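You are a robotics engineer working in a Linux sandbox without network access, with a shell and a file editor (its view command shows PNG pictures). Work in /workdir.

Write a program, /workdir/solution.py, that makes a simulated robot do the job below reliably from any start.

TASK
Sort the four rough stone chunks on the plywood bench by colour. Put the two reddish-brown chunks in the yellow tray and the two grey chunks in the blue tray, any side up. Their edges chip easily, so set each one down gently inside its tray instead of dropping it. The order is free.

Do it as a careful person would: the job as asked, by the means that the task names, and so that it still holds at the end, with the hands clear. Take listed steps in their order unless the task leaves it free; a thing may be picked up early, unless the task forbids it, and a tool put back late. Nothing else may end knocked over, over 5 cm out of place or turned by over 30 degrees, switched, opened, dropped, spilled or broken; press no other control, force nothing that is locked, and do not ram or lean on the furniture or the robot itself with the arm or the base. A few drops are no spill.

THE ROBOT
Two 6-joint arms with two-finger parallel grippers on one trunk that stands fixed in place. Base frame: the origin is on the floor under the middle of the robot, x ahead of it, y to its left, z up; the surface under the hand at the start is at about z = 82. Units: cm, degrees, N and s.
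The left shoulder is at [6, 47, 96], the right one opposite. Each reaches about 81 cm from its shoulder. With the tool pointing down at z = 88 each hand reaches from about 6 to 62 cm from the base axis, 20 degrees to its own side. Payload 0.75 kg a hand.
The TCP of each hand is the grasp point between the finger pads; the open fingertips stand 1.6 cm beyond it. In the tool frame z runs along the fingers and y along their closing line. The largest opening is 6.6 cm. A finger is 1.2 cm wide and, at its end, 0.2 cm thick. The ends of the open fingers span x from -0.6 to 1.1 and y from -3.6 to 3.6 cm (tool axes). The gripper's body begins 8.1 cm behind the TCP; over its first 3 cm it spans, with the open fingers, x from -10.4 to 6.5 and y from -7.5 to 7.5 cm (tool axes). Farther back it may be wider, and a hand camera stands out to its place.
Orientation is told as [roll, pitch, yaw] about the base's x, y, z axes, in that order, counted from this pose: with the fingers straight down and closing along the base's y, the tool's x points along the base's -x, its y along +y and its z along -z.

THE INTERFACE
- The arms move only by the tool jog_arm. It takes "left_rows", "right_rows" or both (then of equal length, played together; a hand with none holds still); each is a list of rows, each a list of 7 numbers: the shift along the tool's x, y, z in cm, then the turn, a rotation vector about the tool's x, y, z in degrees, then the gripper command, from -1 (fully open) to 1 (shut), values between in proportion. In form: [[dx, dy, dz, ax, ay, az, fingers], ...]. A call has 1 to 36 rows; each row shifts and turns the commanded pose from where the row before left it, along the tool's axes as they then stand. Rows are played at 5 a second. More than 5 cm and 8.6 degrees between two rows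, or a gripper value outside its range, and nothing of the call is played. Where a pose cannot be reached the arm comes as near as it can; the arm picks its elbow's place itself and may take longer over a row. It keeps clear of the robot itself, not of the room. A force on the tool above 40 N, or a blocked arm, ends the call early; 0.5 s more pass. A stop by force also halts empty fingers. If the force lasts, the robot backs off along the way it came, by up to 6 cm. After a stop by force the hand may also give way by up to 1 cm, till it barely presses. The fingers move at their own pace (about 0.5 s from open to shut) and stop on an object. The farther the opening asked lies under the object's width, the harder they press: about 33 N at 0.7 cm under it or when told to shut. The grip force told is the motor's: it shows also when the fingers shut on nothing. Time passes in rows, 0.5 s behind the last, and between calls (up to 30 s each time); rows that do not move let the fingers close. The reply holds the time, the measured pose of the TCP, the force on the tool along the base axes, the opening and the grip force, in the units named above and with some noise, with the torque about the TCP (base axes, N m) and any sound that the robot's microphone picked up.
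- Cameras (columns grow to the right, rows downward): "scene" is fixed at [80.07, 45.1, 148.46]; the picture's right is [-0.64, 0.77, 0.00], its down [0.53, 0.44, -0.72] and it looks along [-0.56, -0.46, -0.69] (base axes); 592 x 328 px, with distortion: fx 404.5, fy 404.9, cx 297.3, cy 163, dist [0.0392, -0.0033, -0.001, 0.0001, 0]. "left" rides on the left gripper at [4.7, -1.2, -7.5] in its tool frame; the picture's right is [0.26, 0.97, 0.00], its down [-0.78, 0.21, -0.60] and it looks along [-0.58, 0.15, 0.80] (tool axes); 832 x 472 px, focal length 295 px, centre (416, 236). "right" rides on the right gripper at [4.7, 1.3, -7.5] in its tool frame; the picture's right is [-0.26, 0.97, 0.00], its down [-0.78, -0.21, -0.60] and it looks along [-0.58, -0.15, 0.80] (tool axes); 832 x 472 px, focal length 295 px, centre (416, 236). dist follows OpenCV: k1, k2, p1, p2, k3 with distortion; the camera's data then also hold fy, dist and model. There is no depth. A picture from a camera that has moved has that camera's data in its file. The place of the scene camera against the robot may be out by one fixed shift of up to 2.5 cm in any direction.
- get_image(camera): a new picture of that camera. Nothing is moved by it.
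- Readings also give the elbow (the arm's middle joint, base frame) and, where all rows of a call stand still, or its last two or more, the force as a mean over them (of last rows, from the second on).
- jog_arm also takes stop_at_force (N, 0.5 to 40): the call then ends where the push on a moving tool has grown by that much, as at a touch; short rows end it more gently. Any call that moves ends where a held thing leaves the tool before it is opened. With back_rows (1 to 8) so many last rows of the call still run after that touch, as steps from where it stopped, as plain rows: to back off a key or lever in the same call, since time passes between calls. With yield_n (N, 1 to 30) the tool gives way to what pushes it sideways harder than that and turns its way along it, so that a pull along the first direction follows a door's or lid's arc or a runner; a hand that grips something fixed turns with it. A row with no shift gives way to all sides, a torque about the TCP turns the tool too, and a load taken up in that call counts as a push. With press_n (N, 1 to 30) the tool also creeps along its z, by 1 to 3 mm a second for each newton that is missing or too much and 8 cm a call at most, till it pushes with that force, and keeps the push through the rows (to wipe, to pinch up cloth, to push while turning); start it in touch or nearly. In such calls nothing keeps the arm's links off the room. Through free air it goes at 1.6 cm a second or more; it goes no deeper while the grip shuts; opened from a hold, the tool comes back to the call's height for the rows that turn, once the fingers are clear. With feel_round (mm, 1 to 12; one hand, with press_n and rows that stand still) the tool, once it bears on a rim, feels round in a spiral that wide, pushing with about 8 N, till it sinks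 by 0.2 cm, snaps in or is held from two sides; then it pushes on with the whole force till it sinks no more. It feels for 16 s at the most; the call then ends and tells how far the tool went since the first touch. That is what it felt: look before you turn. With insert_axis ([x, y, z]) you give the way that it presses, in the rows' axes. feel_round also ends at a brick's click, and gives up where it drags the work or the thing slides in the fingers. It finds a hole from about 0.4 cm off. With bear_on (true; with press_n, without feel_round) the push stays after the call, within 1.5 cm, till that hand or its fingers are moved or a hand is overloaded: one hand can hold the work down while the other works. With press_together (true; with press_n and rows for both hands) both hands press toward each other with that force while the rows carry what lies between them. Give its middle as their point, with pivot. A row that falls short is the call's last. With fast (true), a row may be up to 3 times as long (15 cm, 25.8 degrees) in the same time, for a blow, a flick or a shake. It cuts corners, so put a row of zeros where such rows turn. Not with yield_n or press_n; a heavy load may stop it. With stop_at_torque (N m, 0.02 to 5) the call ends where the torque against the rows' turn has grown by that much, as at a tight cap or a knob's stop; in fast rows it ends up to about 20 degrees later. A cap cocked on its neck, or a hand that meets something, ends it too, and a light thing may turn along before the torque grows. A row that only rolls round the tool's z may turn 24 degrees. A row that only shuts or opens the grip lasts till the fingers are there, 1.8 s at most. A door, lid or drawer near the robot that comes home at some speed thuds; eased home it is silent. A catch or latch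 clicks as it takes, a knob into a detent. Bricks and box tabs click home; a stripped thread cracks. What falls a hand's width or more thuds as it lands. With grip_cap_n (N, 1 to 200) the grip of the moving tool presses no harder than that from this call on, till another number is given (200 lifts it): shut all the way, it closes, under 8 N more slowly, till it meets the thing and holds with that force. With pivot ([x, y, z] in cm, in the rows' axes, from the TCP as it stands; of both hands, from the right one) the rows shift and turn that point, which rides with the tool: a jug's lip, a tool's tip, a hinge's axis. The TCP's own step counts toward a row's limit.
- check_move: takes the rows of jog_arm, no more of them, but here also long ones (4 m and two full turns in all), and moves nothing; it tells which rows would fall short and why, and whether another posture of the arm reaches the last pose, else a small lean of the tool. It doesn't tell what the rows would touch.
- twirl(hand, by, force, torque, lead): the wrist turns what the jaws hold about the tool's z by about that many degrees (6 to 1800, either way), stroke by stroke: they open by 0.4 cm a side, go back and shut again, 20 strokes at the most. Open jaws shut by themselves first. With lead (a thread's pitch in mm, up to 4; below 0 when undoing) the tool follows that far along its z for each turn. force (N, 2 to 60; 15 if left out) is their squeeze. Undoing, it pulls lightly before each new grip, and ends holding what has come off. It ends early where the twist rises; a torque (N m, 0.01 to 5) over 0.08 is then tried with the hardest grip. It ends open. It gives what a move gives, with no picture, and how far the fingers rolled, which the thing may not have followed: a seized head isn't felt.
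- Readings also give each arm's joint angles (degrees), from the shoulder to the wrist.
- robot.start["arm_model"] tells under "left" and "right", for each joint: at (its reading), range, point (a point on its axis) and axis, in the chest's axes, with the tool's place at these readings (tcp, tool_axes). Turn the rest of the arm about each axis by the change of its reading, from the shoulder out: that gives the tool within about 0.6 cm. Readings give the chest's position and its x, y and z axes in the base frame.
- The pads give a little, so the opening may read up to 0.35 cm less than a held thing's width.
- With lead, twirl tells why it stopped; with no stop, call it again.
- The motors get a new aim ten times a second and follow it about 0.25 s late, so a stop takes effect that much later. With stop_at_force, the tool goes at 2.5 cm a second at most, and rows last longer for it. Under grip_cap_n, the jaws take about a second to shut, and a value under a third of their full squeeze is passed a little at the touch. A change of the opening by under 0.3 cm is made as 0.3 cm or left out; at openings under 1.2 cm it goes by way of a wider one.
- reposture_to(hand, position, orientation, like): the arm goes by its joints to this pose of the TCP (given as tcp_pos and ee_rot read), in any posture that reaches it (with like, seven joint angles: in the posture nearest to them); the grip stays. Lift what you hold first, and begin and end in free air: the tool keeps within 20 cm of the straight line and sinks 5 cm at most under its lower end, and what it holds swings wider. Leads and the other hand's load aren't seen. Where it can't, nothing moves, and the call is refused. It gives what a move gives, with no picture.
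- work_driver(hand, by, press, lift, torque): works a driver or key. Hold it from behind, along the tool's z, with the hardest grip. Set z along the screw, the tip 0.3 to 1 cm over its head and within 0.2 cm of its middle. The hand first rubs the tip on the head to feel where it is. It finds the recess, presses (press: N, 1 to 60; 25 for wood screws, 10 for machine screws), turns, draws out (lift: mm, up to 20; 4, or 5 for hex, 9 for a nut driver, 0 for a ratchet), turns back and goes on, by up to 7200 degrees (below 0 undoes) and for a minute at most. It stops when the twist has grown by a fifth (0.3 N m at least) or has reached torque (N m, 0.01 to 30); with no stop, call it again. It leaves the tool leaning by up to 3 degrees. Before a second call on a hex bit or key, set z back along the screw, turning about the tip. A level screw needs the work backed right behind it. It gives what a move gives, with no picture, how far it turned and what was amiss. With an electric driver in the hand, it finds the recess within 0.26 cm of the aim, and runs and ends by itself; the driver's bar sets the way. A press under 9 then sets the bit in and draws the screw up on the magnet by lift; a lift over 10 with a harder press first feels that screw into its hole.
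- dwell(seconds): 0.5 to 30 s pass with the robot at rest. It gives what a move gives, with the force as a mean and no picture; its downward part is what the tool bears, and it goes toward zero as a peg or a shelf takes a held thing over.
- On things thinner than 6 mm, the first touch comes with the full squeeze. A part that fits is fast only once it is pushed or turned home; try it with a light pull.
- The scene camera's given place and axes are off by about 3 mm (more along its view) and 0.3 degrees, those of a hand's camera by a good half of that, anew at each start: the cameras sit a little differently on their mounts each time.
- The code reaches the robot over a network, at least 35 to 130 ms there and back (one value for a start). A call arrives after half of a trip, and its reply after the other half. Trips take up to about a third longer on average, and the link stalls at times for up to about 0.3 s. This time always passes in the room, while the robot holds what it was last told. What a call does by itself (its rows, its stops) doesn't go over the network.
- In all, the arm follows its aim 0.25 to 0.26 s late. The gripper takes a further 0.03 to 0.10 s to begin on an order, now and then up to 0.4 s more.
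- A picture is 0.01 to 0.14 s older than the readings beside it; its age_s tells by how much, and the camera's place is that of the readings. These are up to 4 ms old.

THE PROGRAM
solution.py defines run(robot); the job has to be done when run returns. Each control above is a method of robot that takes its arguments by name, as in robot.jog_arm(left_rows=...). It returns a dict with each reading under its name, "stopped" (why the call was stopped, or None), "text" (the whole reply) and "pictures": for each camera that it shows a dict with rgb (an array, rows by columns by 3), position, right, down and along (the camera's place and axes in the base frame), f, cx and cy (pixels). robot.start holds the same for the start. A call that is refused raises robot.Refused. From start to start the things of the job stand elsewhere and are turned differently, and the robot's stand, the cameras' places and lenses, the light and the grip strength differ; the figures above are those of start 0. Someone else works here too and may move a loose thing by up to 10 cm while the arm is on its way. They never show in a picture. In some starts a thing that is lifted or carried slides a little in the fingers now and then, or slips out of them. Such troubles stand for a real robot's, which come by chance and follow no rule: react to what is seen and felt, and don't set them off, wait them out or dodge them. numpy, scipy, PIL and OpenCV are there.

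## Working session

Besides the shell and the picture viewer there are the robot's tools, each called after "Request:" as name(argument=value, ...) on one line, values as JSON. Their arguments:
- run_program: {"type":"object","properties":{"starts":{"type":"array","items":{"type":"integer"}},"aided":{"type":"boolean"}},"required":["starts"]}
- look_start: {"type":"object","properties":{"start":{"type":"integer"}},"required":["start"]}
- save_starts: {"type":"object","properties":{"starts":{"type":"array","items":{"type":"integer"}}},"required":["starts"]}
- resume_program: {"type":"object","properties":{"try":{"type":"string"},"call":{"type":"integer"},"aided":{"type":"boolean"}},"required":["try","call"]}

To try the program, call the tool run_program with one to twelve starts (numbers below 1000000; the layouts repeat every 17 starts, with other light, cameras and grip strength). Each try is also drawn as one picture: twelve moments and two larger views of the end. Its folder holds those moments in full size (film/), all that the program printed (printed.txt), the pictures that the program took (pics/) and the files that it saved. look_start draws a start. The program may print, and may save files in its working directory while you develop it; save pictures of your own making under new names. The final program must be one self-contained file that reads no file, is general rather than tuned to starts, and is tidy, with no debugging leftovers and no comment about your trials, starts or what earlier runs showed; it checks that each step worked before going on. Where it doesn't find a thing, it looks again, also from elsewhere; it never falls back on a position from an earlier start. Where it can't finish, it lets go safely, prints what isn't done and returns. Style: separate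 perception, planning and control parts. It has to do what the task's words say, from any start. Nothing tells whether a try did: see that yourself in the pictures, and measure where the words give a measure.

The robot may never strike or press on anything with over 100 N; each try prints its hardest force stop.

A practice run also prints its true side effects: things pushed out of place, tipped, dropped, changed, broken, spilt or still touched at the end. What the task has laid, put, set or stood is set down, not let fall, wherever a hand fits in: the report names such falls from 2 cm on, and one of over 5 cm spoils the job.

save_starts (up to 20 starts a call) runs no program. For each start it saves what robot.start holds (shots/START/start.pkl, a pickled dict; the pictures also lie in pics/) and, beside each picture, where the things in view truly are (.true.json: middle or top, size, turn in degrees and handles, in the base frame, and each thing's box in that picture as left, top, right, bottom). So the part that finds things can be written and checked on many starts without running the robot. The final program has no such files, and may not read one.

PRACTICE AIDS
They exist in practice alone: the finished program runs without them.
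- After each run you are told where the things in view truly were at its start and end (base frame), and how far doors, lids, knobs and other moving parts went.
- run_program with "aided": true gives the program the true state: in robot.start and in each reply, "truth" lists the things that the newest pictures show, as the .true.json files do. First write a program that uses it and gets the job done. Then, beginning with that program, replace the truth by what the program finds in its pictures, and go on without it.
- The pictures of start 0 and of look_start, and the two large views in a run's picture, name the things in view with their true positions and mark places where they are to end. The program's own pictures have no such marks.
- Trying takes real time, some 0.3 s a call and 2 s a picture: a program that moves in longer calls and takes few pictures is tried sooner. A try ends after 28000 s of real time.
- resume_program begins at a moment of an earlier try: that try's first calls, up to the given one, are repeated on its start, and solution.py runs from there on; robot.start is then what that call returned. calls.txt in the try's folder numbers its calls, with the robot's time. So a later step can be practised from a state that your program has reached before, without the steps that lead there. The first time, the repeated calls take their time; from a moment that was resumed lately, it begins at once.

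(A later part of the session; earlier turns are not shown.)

```bash
cd /workdir && cat mk.sh && cat src/p0_head.py src/p3_plan.py
```

```text
#!/bin/bash
cd /workdir; cat src/p*.py > solution.py; [ "$1" = final ] || cat shim.py >> solution.py; python -c "import solution" && wc -l solution.py
"""Sort the stone chunks by colour: reddish-brown to the yellow tray, grey to the blue tray.

Perception  finds chunks, trays and clutter in the scene and hand pictures.
Planning    chooses the arm, the grasp and the place where a chunk is set down.
Control     moves the arms, feels for touch and checks every step.

Lengths are in cm, angles in degrees, places in the base frame unless told otherwise.
"""
import itertools
from dataclasses import dataclass, replace
from functools import partial

import cv2
import numpy as np
from scipy.optimize import least_squares
from scipy.spatial.transform import Rotation

TRAY_FOR = {"red": "yellow", "grey": "blue"}
CHUNKS_PER_TRAY = 2

BENCH_Z = 82.0
WORK_AREA = ((24.0, 66.0), (-58.0, 58.0))      # x and y ranges that are searched
CHUNK_HEIGHT = 3.1
CHUNK_Z = BENCH_Z + CHUNK_HEIGHT / 2
TRAY_SIZE = np.array([15.0, 11.0, 4.0])
TRAY_WALL = 0.4                                # also the thickness of its floor
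RIM_Z = BENCH_Z + TRAY_SIZE[2]

MAX_GAP = 6.6
PAD = np.array([0.2, 0.0, 0.0])                # middle of the pads, tool frame
# Cuts through a finger from its tip up: tool z, x from, x to, and inner and outer
# face measured outward from half the gap.
FINGER = np.array([[1.6, -0.25, 0.85, 0.0, 0.2],
                   [-0.4, -1.0, 1.4, 0.15, 1.25],
                   [-2.7, -1.9, 2.0, 0.35, 2.4],
                   [-3.9, -2.3, 2.6, 0.45, 2.6],
                   [-5.2, -2.4, 2.6, 0.55, 2.7],
                   [-8.1, -1.9, 1.9, 0.8, 2.7]])
# The underside of the gripper's body, tool frame.
BODY = np.array([[x, y, -8.1] for x, y in ((6.5, 4), (3, 7.5), (-4, 7.5), (-10.4, 4),
                                           (-10.4, -4), (-4, -7.5), (3, -7.5), (6.5, -4))])


# ========================================================================= geometry

def turn(axes, degrees):
    return Rotation.from_euler(axes, degrees, degrees=True).as_matrix()


def flat_turn(degrees):
    cos, sin = direction(degrees)
    return np.array([[cos, -sin], [sin, cos]])


def lean(angles):
    """The rotation by a rotation vector in degrees; its z may be left out."""
    return Rotation.from_rotvec(np.append(angles, 0.0)[:3], degrees=True).as_matrix()


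def direction(degrees):
    return np.array([np.cos(np.radians(degrees)), np.sin(np.radians(degrees))])


def distance(a, b):
    return np.linalg.norm(a - b, axis=-1)


def at_height(points, z):
    return np.concatenate([points, np.full(np.shape(points)[:-1] + (1,), z)], axis=-1)


def nearest_half_turn(angle, wanted):
    """The angle, give or take half turns, that is nearest to the wanted one."""
    return wanted + (angle - wanted + 90) % 180 - 90


def in_work_area(point):
    return all(low < value < high for value, (low, high) in zip(point, WORK_AREA))


def bench_grid(spacing):
    return np.array(list(itertools.product(*(np.arange(low, high, spacing) for low, high in WORK_AREA))))


def convex_hull(points):
    return points[cv2.convexHull(points.astype(np.float32), returnPoints=False)[:, 0]]


def polygon_area(polygon):
    return cv2.contourArea(polygon.astype(np.float32))


def polygon_centre(polygon):
    moments = cv2.moments(polygon.astype(np.float32))
    return np.array([moments["m10"], moments["m01"]]) / moments["m00"]


def along_polygon(corners, spacing):
    """Points no farther than spacing apart round a closed polygon."""
    return np.vstack([np.linspace(a, b, int(distance(a, b) / spacing) + 1, endpoint=False)
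                      for a, b in zip(corners, np.roll(corners, -1, axis=0))])


def distance_outside(polygon, points):
    """Signed distance of points from a convex polygon; below zero inside."""
    edges = np.roll(polygon, -1, axis=0) - polygon
    normals = edges[:, ::-1] * [1, -1] / np.linalg.norm(edges, axis=1, keepdims=True).clip(1e-9)
    normals *= np.sign(np.sum((polygon - polygon.mean(axis=0)) * normals, axis=1, keepdims=True))
    return np.max(points @ normals.T - np.sum(polygon * normals, axis=1), axis=-1)


def finger_corners(gap, side):
    """Corners of one finger's cuts in the tool frame, [cut, corner, xyz]; side is +1 or -1."""
    return np.array([[[x, side * (gap / 2 + y), z] for x, y in
                      ((x0, inner), (x1, inner), (x1, outer), (x0, outer))]
                     for z, x0, x1, inner, outer in FINGER])


# ========================================================================= planning

FINGERS_DOWN = np.diag([-1.0, 1.0, -1.0])
MAX_TRAY_PITCH = 24.0        # a hand that leans more does not fit into a tray
MAX_PITCH = 45.0
RELEASE_OPENING = 1.1


@dataclass(frozen=True)
class Pose:
    position: np.ndarray     # of the TCP
    yaw: float               # the heading in which the hand's camera looks
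    tilt: np.ndarray         # rotation vector about the base's x and y, from fingers down

    @classmethod
    def of(cls, position, yaw, pitch=0.0, roll=0.0):
        """Pitch leans the fingers forward along the heading; roll raises one above the other."""
        return cls(np.array(position, float), yaw, flat_turn(yaw) @ [roll, -pitch])

    @property
    def axes(self):
        return lean(self.tilt) @ turn("z", self.yaw) @ FINGERS_DOWN

    def shifted(self, shift):
        return replace(self, position=self.position + shift)

    def raised_to(self, z):
        return replace(self, position=at_height(self.position[:2], z))

    def towards(self, other, share):
        return Pose(*(a + share * (b - a) for a, b in zip(vars(self).values(), vars(other).values())))

    def hand_points(self, gap):
        """Points on the fingers and under the body of a hand in this pose."""
        heights = np.arange(FINGER[0, 0], FINGER[-1, 0], -0.8)
        points = [along_polygon(BODY * [k, k, 1], 1.5) for k in (1.0, 0.7)]
        for side in (1, -1):
            corners = finger_corners(gap, side).reshape(len(FINGER), -1)
            cuts = np.array([np.interp(-heights, -FINGER[:, 0], column) for column in corners.T]).T
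            points += [along_polygon(cut.reshape(4, 3), 1.5) for cut in cuts]
        return self.position + np.vstack(points) @ self.axes.T


class Reach:
    """What one arm can reach: its wrist has to stay in a sphere round its shoulder."""

    def __init__(self, model, chest):
        shoulder, elbow, wrist = (chest + model["point"][joint] for joint in (1, 3, 5))
        self.shoulder = shoulder
        self.radius = distance(shoulder, elbow) + distance(elbow, wrist) - 1.4
        self.hand_length = distance(wrist, chest + model["tcp"])

    def heading(self, point):
        return np.degrees(np.arctan2(*(point[:2] - self.shoulder[:2])[::-1]))

    def covers(self, pose):
        return distance(pose.position - self.hand_length * pose.axes[:, 2], self.shoulder) <= self.radius

    def leaned(self, pose, degrees):
        """The pose with the fingers leaning that much more away from the shoulder."""
        return replace(pose, tilt=pose.tilt + degrees * direction(self.heading(pose.position) - 90))

    def lean_needed(self, pose):
        return next((degrees for degrees in range(60) if self.covers(self.leaned(pose, degrees))), 60)

    def fitted(self, pose):
        return self.leaned(pose, self.lean_needed(pose))

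    def pitch_needed(self, point):
        """For a grasp on the bench at this x, y."""
        return self.lean_needed(Pose.of(at_height(point, CHUNK_Z), 0.0))


def viewpoint(reach, eye, pose, height, slope):
    """The pose, backed off to this height so that its position is seen between the fingers.

    The line of sight starts at eye (tool frame) and runs forward by slope for each cm down.
    """
    target = pose.position
    for _ in range(30):
        offset, sight = pose.axes @ (eye * [1, 0, 1]), pose.axes @ [-slope, 0, 1]
        pose = replace(pose, position=target - offset - sight * (target[2] - offset[2] - height) / sight[2])
        if reach.covers(pose):
            break
        pose = reach.leaned(pose, 2)
    return pose


def clearance(points, trays, chunks):
    """For each point, the sideways distance to the nearest tray wall or chunk that is as high."""
    flat, z = points[..., :2], points[..., 2]
    room = np.full(z.shape, 9.0)
    for tray in trays:
        to_wall = np.abs(tray.depth_inside(flat) - TRAY_WALL / 2) - TRAY_WALL / 2
        room = np.minimum(room, np.hypot(to_wall, np.maximum(z - RIM_Z + 0.6, 0)) - 0.1)
    for chunk in chunks:
        over = np.maximum(z - BENCH_Z - CHUNK_HEIGHT, 0)
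        room = np.minimum(room, np.maximum(distance_outside(chunk.outline, flat), over - 0.5))
    return room


def crowding(room, weights=1.0):
    """A cost that grows as points get nearer than a safe margin to something."""
    closeness = weights * np.clip(1 - room / 1.3, 0, 1.5)
    return 3 * closeness.max() + 30 * closeness.mean()


def seen_crowding(points, view, clutter):
    """As crowding, for whatever the picture shows; low things are likelier than tall ones."""
    camera = view.camera()
    pixels = camera.project(points)
    room = np.where(sample(view.unsure, pixels), 1.2, sample(clutter, pixels) * camera.pixel_size(points))
    return crowding(room, np.interp(points[:, 2] - BENCH_Z, [2.0, 4.5, 7.0, 12.0], [1.0, 0.5, 0.2, 0.0]))


@dataclass
class Grasp:
    yaw: float
    pitch: float
    roll: float
    width: float             # of the chunk between the pads
    opening: float
    shape: np.ndarray        # the chunk's outline with x along the hand's heading

    def pose(self, centre, yaw=None, floor=BENCH_Z):
        """The hand's pose round the chunk, its fingertips on the floor."""
        pose = Pose.of(at_height(centre, floor + CHUNK_HEIGHT / 2), self.yaw if yaw is None else yaw,
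                       self.pitch, self.roll)
        axes = pose.axes
        pose = pose.shifted(-axes @ PAD)
        tips = pose.position + np.vstack([finger_corners(self.opening, side)[0] for side in (1, -1)]) @ axes.T
        return pose.shifted(axes[:, 2] * (floor - tips[:, 2].min()) / axes[2, 2])


def jaw_fit(shape):
    """For jaws that close along y: the outline's width there, and how slanted it meets them."""
    edge = along_polygon(shape, 0.1)
    back, front = (edge[np.abs(edge[:, 0] - x) < 0.3, 1] for x in (-0.7, 0.7))
    width = max(back.max(), front.max()) - min(back.min(), front.min())
    return width, (abs(back.max() - front.max()) + abs(back.min() - front.min())) / 1.4


def plan_grasp(reach, chunk, max_pitch, view, trays, others):
    """The grasp with the best mix of narrow, square, upright and clear; None if out of reach."""
    clutter = None if any(tray.holds(chunk) for tray in trays) else view.clutter_distance(but=chunk)
    leans = sorted(itertools.product(np.arange(0, max_pitch + 1, 3), (0, -4, 4, -8, 8)),
                   key=lambda option: option[0] + 3 * abs(option[1]))
    options = []
    for swing in range(-120, 121, 6):
        yaw = reach.heading(chunk.centre) + swing
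        centre = at_height(chunk.centre, CHUNK_Z + 0.5)
        pitch, roll = next((option for option in leans if reach.covers(Pose.of(centre, yaw, *option))), (None, None))
        if pitch is None:
            continue
        shape = chunk.shape @ flat_turn(yaw)
        width, slant = jaw_fit(shape)
        for spare in (2.3, 1.5):
            grasp = Grasp(yaw, pitch, roll, width, min(width + spare, MAX_GAP), shape)
            points = grasp.pose(chunk.centre).hand_points(grasp.opening)
            cost = width + 1.5 * slant + (pitch + 3 * abs(roll)) / 14 + abs(swing) / 250
            cost += 1.2 * (2.3 - (grasp.opening - width)) + crowding(clearance(points, trays, others))
            cost += 0 if clutter is None else seen_crowding(points, view, clutter)
            options.append((cost, grasp))
    return min(options, key=lambda option: option[0])[1] if options else None


def tray_heading(reach, tray):
    """The heading along the tray's long side that points away from the shoulder."""
    return nearest_half_turn(tray.yaw, reach.heading(tray.centre))


def plan_set_down(reach, tray, grasp, gap, others, last):
    """The place and heading in the tray with the most room; None if there is too little.

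    Unless it is the last chunk for this tray, the tray's near end is left free.
    """
    heading = tray_heading(reach, tray)
    along = np.arange(-4.4 if last or others else 3.2, 4.5, 0.2)
    spots = tray.centre + np.array(list(itertools.product(along, np.arange(-2, 2.1, 0.25)))) @ flat_turn(heading).T
    best = (-0.2, None)
    for swing in range(-90, 91, 10):
        pose = grasp.pose(np.zeros(2), heading + swing, BENCH_Z + TRAY_WALL)
        hand = pose.hand_points(gap + RELEASE_OPENING / 2)
        load = at_height(along_polygon(grasp.shape, 0.6) @ flat_turn(pose.yaw).T, CHUNK_Z)
        points = np.vstack([load, hand[hand[:, 2] < RIM_Z + 1]]) + at_height(spots, 0)[:, None]
        room = clearance(points, [tray], others)
        room = np.minimum(room, np.where(points[..., 2] < RIM_Z - 1, tray.depth_inside(points[..., :2]), 9))
        merit = -np.log(np.exp(-6 * room).sum(axis=1)) / 6 + 0.4
        spot = spots[np.argmax(merit)]
        merit = merit.max() - abs(swing) / 300 - reach.lean_needed(pose.shifted(at_height(spot, 0))) / 25
        if merit > best[0]:
            best = (merit, (spot, pose.yaw))
    return best[1]


def plan_stopover(carrier, owner, chunk, grasp, trays, others, bench, view=None):
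    """A free place on the bench that one arm can bring the chunk to and the other take it from."""
    clutter = view and view.clutter_distance(but=chunk)
    ring = direction(np.arange(0, 360, 20)).T
    patch = np.vstack([at_height(radius * ring, CHUNK_Z) for radius in (1, 2.5, 4, 5.5)])
    options = []
    for spot in bench_grid(1.5):
        if distance_outside(bench, spot) > -1.5 or distance(spot, chunk.centre) > 35:
            continue
        pitch = owner.pitch_needed(spot)
        if pitch > MAX_TRAY_PITCH - 8 or any(tray.depth_inside(spot) > -3 for tray in trays):
            continue
        yaw = grasp.yaw + carrier.heading(spot) - carrier.heading(chunk.centre)
        pose = grasp.pose(spot, yaw)
        points = np.vstack([patch + at_height(spot, 0), pose.hand_points(grasp.opening)])
        cost = pitch / 14 + carrier.lean_needed(pose) / 5 + distance(spot, chunk.centre) / 40
        cost += crowding(clearance(points, trays, others)) + (seen_crowding(points, view, clutter) if view else 0)
        options.append((cost, (spot, yaw)))
    return min(options, key=lambda option: option[0])[1] if options else None
```

```bash
cd /workdir && cat src/p4_ctrl.py && cat shim.py
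```

```text
# ========================================================================== control

TRAVEL_Z = 93.5              # hand and load pass over everything near the chunks
OVER_RIM_Z = 91.0
DOWN = np.array([0.0, 0.0, -1.0])
GRIP_FORCE = 30
TOUCH_FORCE = 6
MAX_STEPS = 120
MAX_FAILURES = 4             # at one place on the bench


class Trouble(Exception):
    """A step did not work as planned."""


class Arm:
    """One arm with its gripper and camera."""

    def __init__(self, robot, side):
        self.robot, self.side, self.reading = robot, side, robot.start
        self.reach = Reach(robot.start["arm_model"][side], np.array(robot.start["chest position"]))
        picture = robot.start["pictures"][side]
        self.tint = wood_tint(picture)
        self.aim = self.measured                 # the commanded pose
        self.opening = MAX_GAP                   # the commanded gap
        self.eye = (np.array(picture["position"]) - self.aim.position) @ self.aim.axes

    @property
    def measured(self):
        position = np.array(self.reading[f"{self.side}_tcp_pos"])
        rotation = turn("xyz", self.reading[f"{self.side}_ee_rot"])
        yaw = np.degrees(np.arctan2(rotation[1, 0] - rotation[0, 1], rotation[0, 0] + rotation[1, 1]))
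        heading = self.reach.heading(position)
        tilt = Rotation.from_matrix(rotation @ turn("z", -yaw)).as_rotvec(degrees=True)[:2]
        return Pose(position, heading + (yaw - heading + 180) % 360 - 180, tilt)

    @property
    def gap(self):
        return self.reading[f"{self.side}_finger_gap"]

    @property
    def holding(self):
        return self.opening == 0 and self.gap > 1.8

    def look(self):
        picture = self.robot.get_image(camera=self.side)["pictures"][self.side]
        pose = self.measured
        return View(picture, self.tint, (pose.position, pose.axes, self.gap, self.holding))

    def look_at(self, target, yaw, height, slope):
        self.travel(viewpoint(self.reach, self.eye, Pose.of(target, yaw), height, slope))
        return self.look()

    def _jog(self, poses, **options):
        """Go through the poses, one row each; returns why the call was stopped, if it was."""
        held, rows = self.holding, []
        for before, after in zip([self.aim] + poses, poses):
            twist = Rotation.from_matrix(before.axes.T @ after.axes).as_rotvec(degrees=True)
            row = np.r_[(after.position - before.position) @ before.axes, twist, 1 - 2 * self.opening / MAX_GAP]
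            rows.append(row.tolist())
        try:
            self.reading = self.robot.jog_arm(**{f"{self.side}_rows": rows}, **options)
        except self.robot.Refused as refusal:
            raise Trouble(f"a move of the {self.side} arm was refused: {refusal}") from refusal
        self.aim = self.measured if self.reading["stopped"] else poses[-1]
        if held and not self.holding:
            raise Trouble("the chunk slipped out of the fingers")
        return self.reading["stopped"]

    def move(self, pose, step=3.0):
        """Go straight to the pose, leaning the hand as far as it takes to reach it."""
        start, pose = self.aim, self.reach.fitted(pose)
        turning = abs(pose.yaw - start.yaw) + distance(pose.tilt, start.tilt)
        count = int(max(distance(pose.position, start.position) / step, turning / 8)) + 1
        path = [start.towards(pose, k / count) for k in range(1, count + 1)] + [pose]
        for first in range(0, len(path), 36):
            stopped = self._jog(path[first:first + 36])
            if stopped:
                raise Trouble(f"the {self.side} arm was stopped: {stopped}")

    def rise(self, height=TRAVEL_Z):
        if self.aim.position[2] < height - 0.6:
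            self.move(self.aim.raised_to(height), step=2.0)

    def travel(self, pose):
        self.rise()
        if not self.holding:
            self.opening = MAX_GAP
        self.move(pose)

    def park(self):
        position = self.reach.shoulder * [1, 0.9, 1] + [24, 0, 10]
        if distance(self.aim.position, position) > 1:
            self.travel(Pose.of(position, 0.0))

    def set_gap(self, opening):
        self.opening = float(np.clip(opening, 0, MAX_GAP))
        self._jog([self.aim] * 2, grip_cap_n=GRIP_FORCE)

    def settle_over(self, pose, way):
        """Bring the TCP onto the line along which it will go to the pose, as the readings tell."""
        for attempt in range(4):
            position = self.measured.position
            error = pose.position - position - way * (pose.position[2] - position[2]) / way[2]
            if attempt and np.linalg.norm(error) < 0.25:
                return
            self.move(replace(pose, position=self.aim.position + error), step=1.5)

    def feel_down(self, pose, way):
        """Creep along the way to the pose until something is touched; returns the TCP's height."""
        start, expected, height = self.aim, pose.position[2], np.inf
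        top, tilt = start.position[2], self.reach.fitted(pose).tilt

        def at(z):
            share = np.clip((top - z) / max(top - expected - 0.5, 0.5), 0, 1)
            return Pose(start.position + way * (z - top) / way[2], start.yaw, start.tilt + share * (tilt - start.tilt))

        levels = np.r_[np.arange(top, expected + 1.2, -0.5), np.arange(expected + 1.0, expected - 2.6, -0.25)]
        for _ in range(5):
            ahead = levels[levels < self.aim.position[2] - 0.1][:36]
            stopped = len(ahead) and self._jog([at(z) for z in ahead], stop_at_force=TOUCH_FORCE)
            before, height = height, self.measured.position[2]
            if stopped and "row's line" in stopped:
                self.aim = at(height)
            # Friction in the joints can feign a touch; a real one lets the hand get no farther.
            if height < expected + 0.6 or before - height < 0.4:
                break
        if height < expected - 1.6:
            raise Trouble("nothing was felt where the bench should be")
        return height

    def let_go(self):
        """Open just enough to leave the chunk where it lies, and draw the fingers off it."""
        self.set_gap(self.gap + RELEASE_OPENING)
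        self.rise()


class World:
    """What is known of the trays and the chunks."""

    def __init__(self):
        self.trays = {}                          # by the colour of the chunks that belong in them
        self.lost = set(TRAY_FOR)                # trays that have to be searched for
        self.located = set()                     # trays that a hand has seen from near
        self.checked = set()                     # trays looked into since the last grasp
        self.settled = {colour: [] for colour in TRAY_FOR}       # chunks set down in their tray
        self.loose = []                          # all other chunks
        self.on_bench = []                       # points known to lie over the bench
        self.mirages = []                        # places where a close look found no chunk
        self.failures = []                       # places where a chunk could not be taken

    def missing(self, colour):
        return CHUNKS_PER_TRAY - len(self.settled[colour])

    def done(self):
        return all(colour in self.checked and self.missing(colour) <= 0 for colour in TRAY_FOR)

    def chunks(self):
        return self.loose + [chunk for chunks in self.settled.values() for chunk in chunks]

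    def obstacles(self, chunk):
        """The trays, and the chunks other than this one."""
        return list(self.trays.values()), [other for other in self.chunks() if distance(other.centre, chunk.centre) > 3]

    def is_settled(self, chunk):
        return any(distance(chunk.centre, other.centre) < 3.2 for other in self.settled[chunk.colour])

    def in_a_tray(self, chunk):
        return any(tray.holds(chunk) for tray in self.trays.values())

    def forget(self, chunk, radius=4.5):
        self.loose = [other for other in self.loose
                      if other.colour != chunk.colour or distance(other.centre, chunk.centre) > radius]

    def remember(self, chunks):
        for chunk in chunks:
            self.forget(chunk)
        self.loose += [chunk for chunk in chunks if not self.is_settled(chunk)]

    def remember_tray(self, colour, tray):
        if colour in self.trays:
            self.settled[colour] = [self.trays[colour].carries(chunk, tray) for chunk in self.settled[colour]]
        self.trays[colour] = tray
        self.lost.discard(colour)

    def doubt_tray(self, colour):
        self.located.discard(colour)
        self.checked.discard(colour)


class Sorter:
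    """Looks for trays and chunks and moves the chunks one by one."""

    def __init__(self, robot):
        self.robot, self.world = robot, World()
        self.arms = [Arm(robot, side) for side in ("left", "right")]
        self.scene_tint = wood_tint(robot.start["pictures"]["scene"])

    def arm_at(self, point):
        return min(self.arms, key=lambda arm: distance(arm.reach.shoulder[:2], point))

    def use(self, arm):
        """Get every other arm out of the way."""
        for other in self.arms:
            if other is not arm:
                other.park()
        return arm

    # ---- looking

    def scene_view(self):
        return View(self.robot.get_image(camera="scene")["pictures"]["scene"], self.scene_tint)

    def survey(self):
        """Take rough places of trays and chunks from the scene camera."""
        world = self.world
        self.use(None)
        view = self.scene_view()
        chunks = [chunk for chunk in view.chunks() if all(distance(chunk.centre, p) > 3 for p in world.mirages)]
        for colour in TRAY_FOR:
            fit = fit_tray([view], TRAY_FOR[colour])
            if fit:
                chunks = [chunk for chunk in chunks if fit.tray.depth_inside(chunk.centre) < 0]
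                if colour in world.lost or distance(fit.tray.centre, world.trays[colour].centre) > 5:
                    world.remember_tray(colour, fit.tray)
                    world.doubt_tray(colour)
        for colour in TRAY_FOR:
            world.remember([chunk for chunk in chunks if chunk.colour == colour][:world.missing(colour)])

    def scan(self, point):
        """Look over one part of the bench with a hand."""
        world, point = self.world, np.array(point, float)
        view = self.use(self.arm_at(point)).look_at(at_height(point, CHUNK_Z), 0.0, height=104, slope=0.35)
        for colour in list(world.lost):
            fit = fit_tray([view], TRAY_FOR[colour])
            if fit:
                world.remember_tray(colour, fit.tray)
        world.remember([chunk for chunk in view.chunks() if not chunk.in_tray and distance(chunk.centre, point) < 22])

    def inspect_tray(self, colour):
        """Look into a tray with an empty hand: where it stands and what lies in it."""
        world = self.world
        for _ in range(3):
            tray = world.trays[colour]
            arm = self.use(self.arm_at(tray.centre))
            view = arm.look_at(at_height(tray.centre, RIM_Z), tray_heading(arm.reach, tray), height=100, slope=0.42)
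            fit = fit_tray([view], tray.colour, tray)
            if fit is None:
                world.lost.add(colour)
                world.doubt_tray(colour)
                raise Trouble(f"the {tray.colour} tray is not where it was")
            world.remember_tray(colour, fit.tray)
            if distance(fit.tray.centre, tray.centre) < 4 and abs(nearest_half_turn(fit.tray.yaw - tray.yaw, 0)) < 20:
                break
        chunks = [chunk for chunk in view.chunks(fit.camera) if fit.tray.depth_inside(chunk.centre) > -6]
        world.settled[colour] = [chunk for chunk in chunks
                                 if chunk.colour == colour and fit.tray.holds(chunk) and world.is_settled(chunk)]
        world.loose = [chunk for chunk in world.loose if not fit.tray.holds(chunk)]
        world.remember(chunks)
        world.on_bench += list(fit.tray.corners())
        world.located.add(colour)
        world.checked.add(colour)

    def match(self, view, expected, radius, camera=None):
        """The loose chunk of the expected one's colour that the view shows nearest to it."""
        world = self.world
        chunks = [chunk for chunk in view.chunks(camera) if distance(chunk.centre, expected.centre) < 14]
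        near = [chunk for chunk in chunks if chunk.colour == expected.colour and not world.is_settled(chunk)
                and distance(chunk.centre, expected.centre) < radius]
        found = min(near, key=lambda chunk: distance(chunk.centre, expected.centre), default=None)
        world.remember([chunk for chunk in chunks if chunk is found or chunk.whole and not chunk.in_tray])
        return found

    def find_chunk(self, arm, chunk):
        """Look at a chunk from above and behind, so that what stands round it shows too."""
        world = self.world
        for _ in range(3):
            expected = chunk
            view = arm.look_at(at_height(chunk.centre, CHUNK_Z), arm.reach.heading(chunk.centre), height=98, slope=0.42)
            world.forget(expected, 0.1)
            chunk = self.match(view, expected, 12)
            if chunk and chunk.in_tray:
                colour = min(world.trays, key=lambda colour: distance(world.trays[colour].centre, chunk.centre))
                fit = fit_tray([view], TRAY_FOR[colour], world.trays[colour])
                if fit:
                    world.remember_tray(colour, fit.tray)
                    world.forget(chunk, 0.1)
                    chunk = self.match(view, expected, 12, fit.camera)
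            if chunk is None:
                world.mirages.append(expected.centre)
                world.checked.clear()
                raise Trouble("no chunk lies where one was expected")
            if chunk.whole and distance(chunk.centre, expected.centre) < 4.5:
                break
        world.on_bench.append(chunk.centre)
        return view, chunk

    def find_tray(self, arm, colour, grasp):
        """With a chunk in the hand only the tray's near end shows: see it from two heights."""
        for _ in range(6):
            views = []
            for height, slope in ((96.5, 0.14), (OVER_RIM_Z, 0.1)):
                tray = self.world.trays[colour]
                heading = tray_heading(arm.reach, tray)
                end = at_height(tray.centre - TRAY_SIZE[0] / 2 * direction(heading), RIM_Z)
                pose = viewpoint(arm.reach, arm.eye, Pose.of(end, heading, grasp.pitch, grasp.roll), height, slope)
                (arm.move if views else arm.travel)(pose)
                views.append(arm.look())
                fit = fit_tray(views, tray.colour, tray)
                if fit is None or fit.doubt > 2.5:
                    self.relocate_tray(arm, colour, fit)
                    break
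                self.world.remember_tray(colour, fit.tray)
                if distance(fit.tray.centre, tray.centre) > 3:
                    break
            else:
                return views, fit
        raise Trouble(f"the {TRAY_FOR[colour]} tray was not found")

    def relocate_tray(self, arm, colour, fit):
        """The tray's end did not show: look again from higher up and with the scene camera."""
        tray = self.world.trays[colour]
        if fit is None:
            arm.rise(104)
            fit = fit_tray([arm.look()], tray.colour, tray) or fit_tray([self.scene_view()], tray.colour, tray)
        if fit:
            back = 4 * (fit.doubt > 2.5) * direction(tray_heading(arm.reach, fit.tray))
            self.world.remember_tray(colour, replace(fit.tray, centre=fit.tray.centre - back))

    def find_stopover(self, arm, owner, chunk, grasp):
        """Choose a free place on the bench, look at it, and choose again by what is seen."""
        plan = partial(plan_stopover, arm.reach, owner.reach, chunk, grasp, *self.world.obstacles(chunk),
                       convex_hull(np.array(self.world.on_bench)))
        place = plan()
        if place is None:
            raise Trouble("no place on the bench lies within reach of both hands")
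        return plan(arm.look_at(at_height(place[0], CHUNK_Z), arm.reach.heading(place[0]), height=102, slope=0.35))

    # ---- taking

    def line_up(self, arm, chunk, grasp, floor):
        """Close in on the chunk along the fingers' line; returns it, the grasping pose and the way."""
        sightings = []
        for above in (14.0, 6.8):
            attitude = Pose.of(at_height(chunk.centre, floor + CHUNK_HEIGHT / 2), grasp.yaw, grasp.pitch, grasp.roll)
            arm.move(viewpoint(arm.reach, PAD, attitude, floor + above, slope=0.0))
            view = arm.look()
            chunk = self.match(view, chunk, 3.0)
            if chunk is None:
                raise Trouble("the chunk is no longer where it was")
            sightings.append((view, chunk))
        found = triangulate(sightings)
        if found is None:
            raise Trouble("the chunk has moved between two looks")
        skew, centre = found
        pose = grasp.pose(centre, floor=floor)
        way, pose = pose.axes[:, 2], replace(pose, tilt=pose.tilt - skew)
        arm.opening = grasp.opening
        arm.settle_over(pose, way)
        return replace(chunk, centre=centre), pose, way

    def pick(self, arm, chunk, grasp):
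        """Grasp the chunk; returns the TCP's height over the floor that it lies on."""
        floor = BENCH_Z + TRAY_WALL * self.world.in_a_tray(chunk)
        chunk, pose, way = self.line_up(arm, chunk, grasp, floor)
        self.world.checked.clear()
        height = arm.feel_down(pose, way)
        if height > pose.position[2] + 1.2:
            raise Trouble("a finger came down on something")
        if self.match(arm.look(), chunk, 1.6) is None:
            raise Trouble("the chunk is not between the fingers")
        arm.set_gap(0)
        if not arm.holding or arm.gap < grasp.width - 1.5:
            arm.set_gap(grasp.opening)
            raise Trouble("the fingers did not close on the chunk")
        self.world.forget(chunk, 3.0)
        return height - floor

    # ---- setting down

    def lower(self, arm, pose):
        """Lower the held chunk until it rests, at about this pose, and let it go."""
        arm.settle_over(pose, DOWN)
        if arm.feel_down(pose, DOWN) > pose.position[2] + 1.6:
            raise Trouble("the chunk came down on something")
        arm.let_go()

    def put_in_tray(self, arm, chunk, grasp, grip_height):
        world, colour = self.world, chunk.colour
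        views, fit = self.find_tray(arm, colour, grasp)
        for _ in range(3):
            inside = [other for other in world.chunks() if fit.tray.depth_inside(other.centre) > 0]
            place = plan_set_down(arm.reach, fit.tray, grasp, arm.gap, inside, last=world.missing(colour) == 1)
            if place is None:
                world.loose, world.settled[colour] = world.loose + world.settled[colour], []
                raise Trouble("what lies in the tray leaves no room")
            pose = grasp.pose(*place)
            pose = replace(pose, tilt=pose.tilt - fit.skew[:2])
            if distance(pose.position[:2], arm.measured.position[:2]) < 1.5:
                break
            arm.move(pose.raised_to(OVER_RIM_Z))
            views.append(arm.look())
            fit = fit_tray(views, fit.tray.colour, fit.tray)
            if fit is None:
                raise Trouble("the tray has moved")
            world.remember_tray(colour, fit.tray)
        self.lower(arm, pose.raised_to(BENCH_Z + TRAY_WALL + grip_height))
        world.settled[colour].append(replace(chunk, centre=place[0], shape=grasp.shape @ flat_turn(place[1]).T))

    def put_on_bench(self, arm, chunk, grasp, grip_height, spot, yaw):
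        pose = grasp.pose(spot, yaw)
        arm.travel(pose.raised_to(TRAVEL_Z))
        arm.move(pose.raised_to(OVER_RIM_Z))
        self.lower(arm, pose.raised_to(BENCH_Z + grip_height))
        self.world.remember([replace(chunk, centre=spot)])

    # ---- the job

    def owner(self, chunk):
        return self.arm_at(self.world.trays[chunk.colour].centre)

    def carrier(self, chunk):
        """The arm that is to take the chunk, and whether it can bring it right into the tray."""
        if self.owner(chunk).reach.pitch_needed(chunk.centre) <= MAX_TRAY_PITCH - 3:
            return self.owner(chunk), True
        return self.arm_at(chunk.centre), False

    def next_chunk(self):
        """The loose chunk that is easiest to bring to its tray."""
        world = self.world

        def effort(chunk):
            failures = sum(distance(chunk.centre, place) < 4 for place in world.failures)
            pitch = self.owner(chunk).reach.pitch_needed(chunk.centre)
            return failures, not world.in_a_tray(chunk), pitch // 8, chunk.colour, pitch

        wanted = [chunk for chunk in world.loose if chunk.colour not in world.lost and world.missing(chunk.colour) > 0]
        return min((chunk for chunk in wanted if effort(chunk)[0] < MAX_FAILURES), key=effort, default=None)

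    def move_chunk(self, chunk):
        """Bring a chunk into its tray or, if it lies too far for that, nearer to the tray's arm."""
        world = self.world
        arm = self.use(self.carrier(chunk)[0])
        view, chunk = self.find_chunk(arm, chunk)
        carrier, direct = self.carrier(chunk)
        if carrier is not arm:
            return
        world.failures.append(chunk.centre)
        grasp = plan_grasp(arm.reach, chunk, MAX_TRAY_PITCH if direct else MAX_PITCH, view, *world.obstacles(chunk))
        if grasp is None:
            raise Trouble("the chunk is out of reach")
        stopover = None if direct else self.find_stopover(arm, self.owner(chunk), chunk, grasp)
        load = arm, chunk, grasp, self.pick(arm, chunk, grasp)
        world.failures.pop()

        deliver = partial(self.put_in_tray, *load) if direct else partial(self.put_on_bench, *load, *stopover)
        spots = np.linspace(chunk.centre, np.mean(world.on_bench, axis=0), 4)
        for put in [deliver, deliver] + [partial(self.put_on_bench, *load, spot, grasp.yaw) for spot in spots]:
            try:
                put()
                break
            except Trouble as trouble:
                print(trouble)
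                if not arm.holding:
                    world.remember([replace(chunk, centre=arm.measured.position[:2])])
                    break
        if arm.holding:
            arm.let_go()
        if direct:
            world.located.discard(chunk.colour)

    def sort(self):
        world = self.world
        searches = [self.survey] + [partial(self.scan, point) for point in
                                    itertools.product((42, 54, 33), (8, -8, 24, -24, 42, -42))]
        untried = 2 * searches
        for _ in range(MAX_STEPS):
            chunk = self.next_chunk()
            due = sorted(set(TRAY_FOR) - world.lost - (world.located if chunk else world.checked))
            try:
                if due:
                    self.inspect_tray(min(due, key=lambda colour: colour in world.located))
                elif chunk:
                    self.move_chunk(chunk)
                    untried = 2 * searches
                elif untried and not world.done():
                    untried.pop(0)()
                else:
                    return
            except Trouble as trouble:
                print(trouble)


def run(robot):
    sorter = Sorter(robot)
    sorter.sort()
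    try:
        sorter.use(None)
    except Trouble as trouble:
        print(trouble)
    for colour, tray in TRAY_FOR.items():
        count = len(sorter.world.settled[colour])
        outcome = "Done" if count >= CHUNKS_PER_TRAY and colour in sorter.world.checked else "Not done"
        print(f"{outcome}: {count} of {CHUNKS_PER_TRAY} {colour} chunks are known to lie in the {tray} tray.")


# ---------------------------------------------------------------- development shim
import pickle as _pk, time as _tm, traceback as _tb
np.set_printoptions(precision=2, suppress=True, linewidth=200)
_LOG, _TXT = [], []
_real_run, _real_print = run, print
def print(*a):
    _TXT.append('!! ' + ' '.join(map(str, a))); _real_print(*a)
def _t(*a): _TXT.append(' '.join(map(str, a)))
class _Spy:
    def __init__(s, r): s.r = r; s.start = r.start; s.Refused = r.Refused; s.n = 0; s.truth = r.start.get('truth')
    def __getattr__(s, name):
        def f(**k):
            r = getattr(s.r, name)(**k); s.n += 1
            _LOG.append((s.n, name, k, {a: ({c: {x: y for x, y in p.items() if x != 'rgb'} for c, p in b.items()} if a == 'pictures' else b) for a, b in r.items()}))
            if name == 'jog_arm':
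                h = 'left' if 'left_rows' in k else 'right'
                _t(f"  {s.n} t{r['time_s']} {h[0]} n{len(k[h+'_rows'])}", r[h+'_tcp_pos'], r[h+'_ee_rot'], 'F', r[h+'_ft_force'], 'gap', r[h+'_finger_gap'], r[h+'_gripper_force'], (r['stopped'] or '')[:150], *[f'{a}={b}' for a, b in r.items() if 'sound' in a])
            else: _t(f'  {s.n} pic', k.get('camera'))
            return r
        return f
def _short(x):
    if isinstance(x, Chunk): return f'<{x.colour} {x.centre} w{int(x.whole)} t{int(x.in_tray)} s{x.score:.2f} a{polygon_area(x.shape):.0f}>'
    if isinstance(x, Tray): return f'<{x.colour} {x.centre} {x.yaw % 180:.0f}>'
    if isinstance(x, TrayFit): return f'{_short(x.tray)} skew {x.skew} doubt {x.doubt:.2f}'
    if isinstance(x, Grasp): return f'<grasp yaw {x.yaw:.0f} p {x.pitch} r {x.roll} w {x.width:.2f} o {x.opening:.2f}>'
    if isinstance(x, Pose): return f'<{x.position} {x.yaw:.0f} {x.tilt}>'
    if isinstance(x, (list, tuple)): return '[' + ', '.join(map(_short, x)) + ']'
    if isinstance(x, float): return f'{x:.2f}'
    if isinstance(x, (View, Camera, Arm, Sorter, Reach)): return '.'
    return str(x)
def _wrap(owner, name, args=False):
    f = owner[name] if isinstance(owner, dict) else getattr(owner, name)
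    def g(*a, **k):
        if args: _t('>>', name, _short(a[1:]))
        t = _tm.process_time(); r = f(*a, **k); t = _tm.process_time() - t
        if not args or r is not None: _t('    ', name, '->', _short(r), f'({t:.1f}s)' if t > .5 else '')
        return r
    if isinstance(owner, dict): owner[name] = g
    else: setattr(owner, name, g)
for _n in ('fit_tray', 'triangulate', 'plan_grasp', 'plan_set_down', 'plan_stopover'): _wrap(globals(), _n)
_wrap(View, 'chunks')
for _n in ('survey', 'scan', 'inspect_tray', 'move_chunk', 'put_in_tray', 'put_on_bench'): _wrap(Sorter, _n, True)
_wrap(Arm, 'feel_down', True)
def run(robot):
    try: _real_run(_Spy(robot))
    except Exception: print(_tb.format_exc())
    finally:
        open('trace.txt', 'w').write('\n'.join(_TXT) + '\n')
        _pk.dump(({k: v for k, v in robot.start.items()}, _LOG), open('log.pkl', 'wb'))
```

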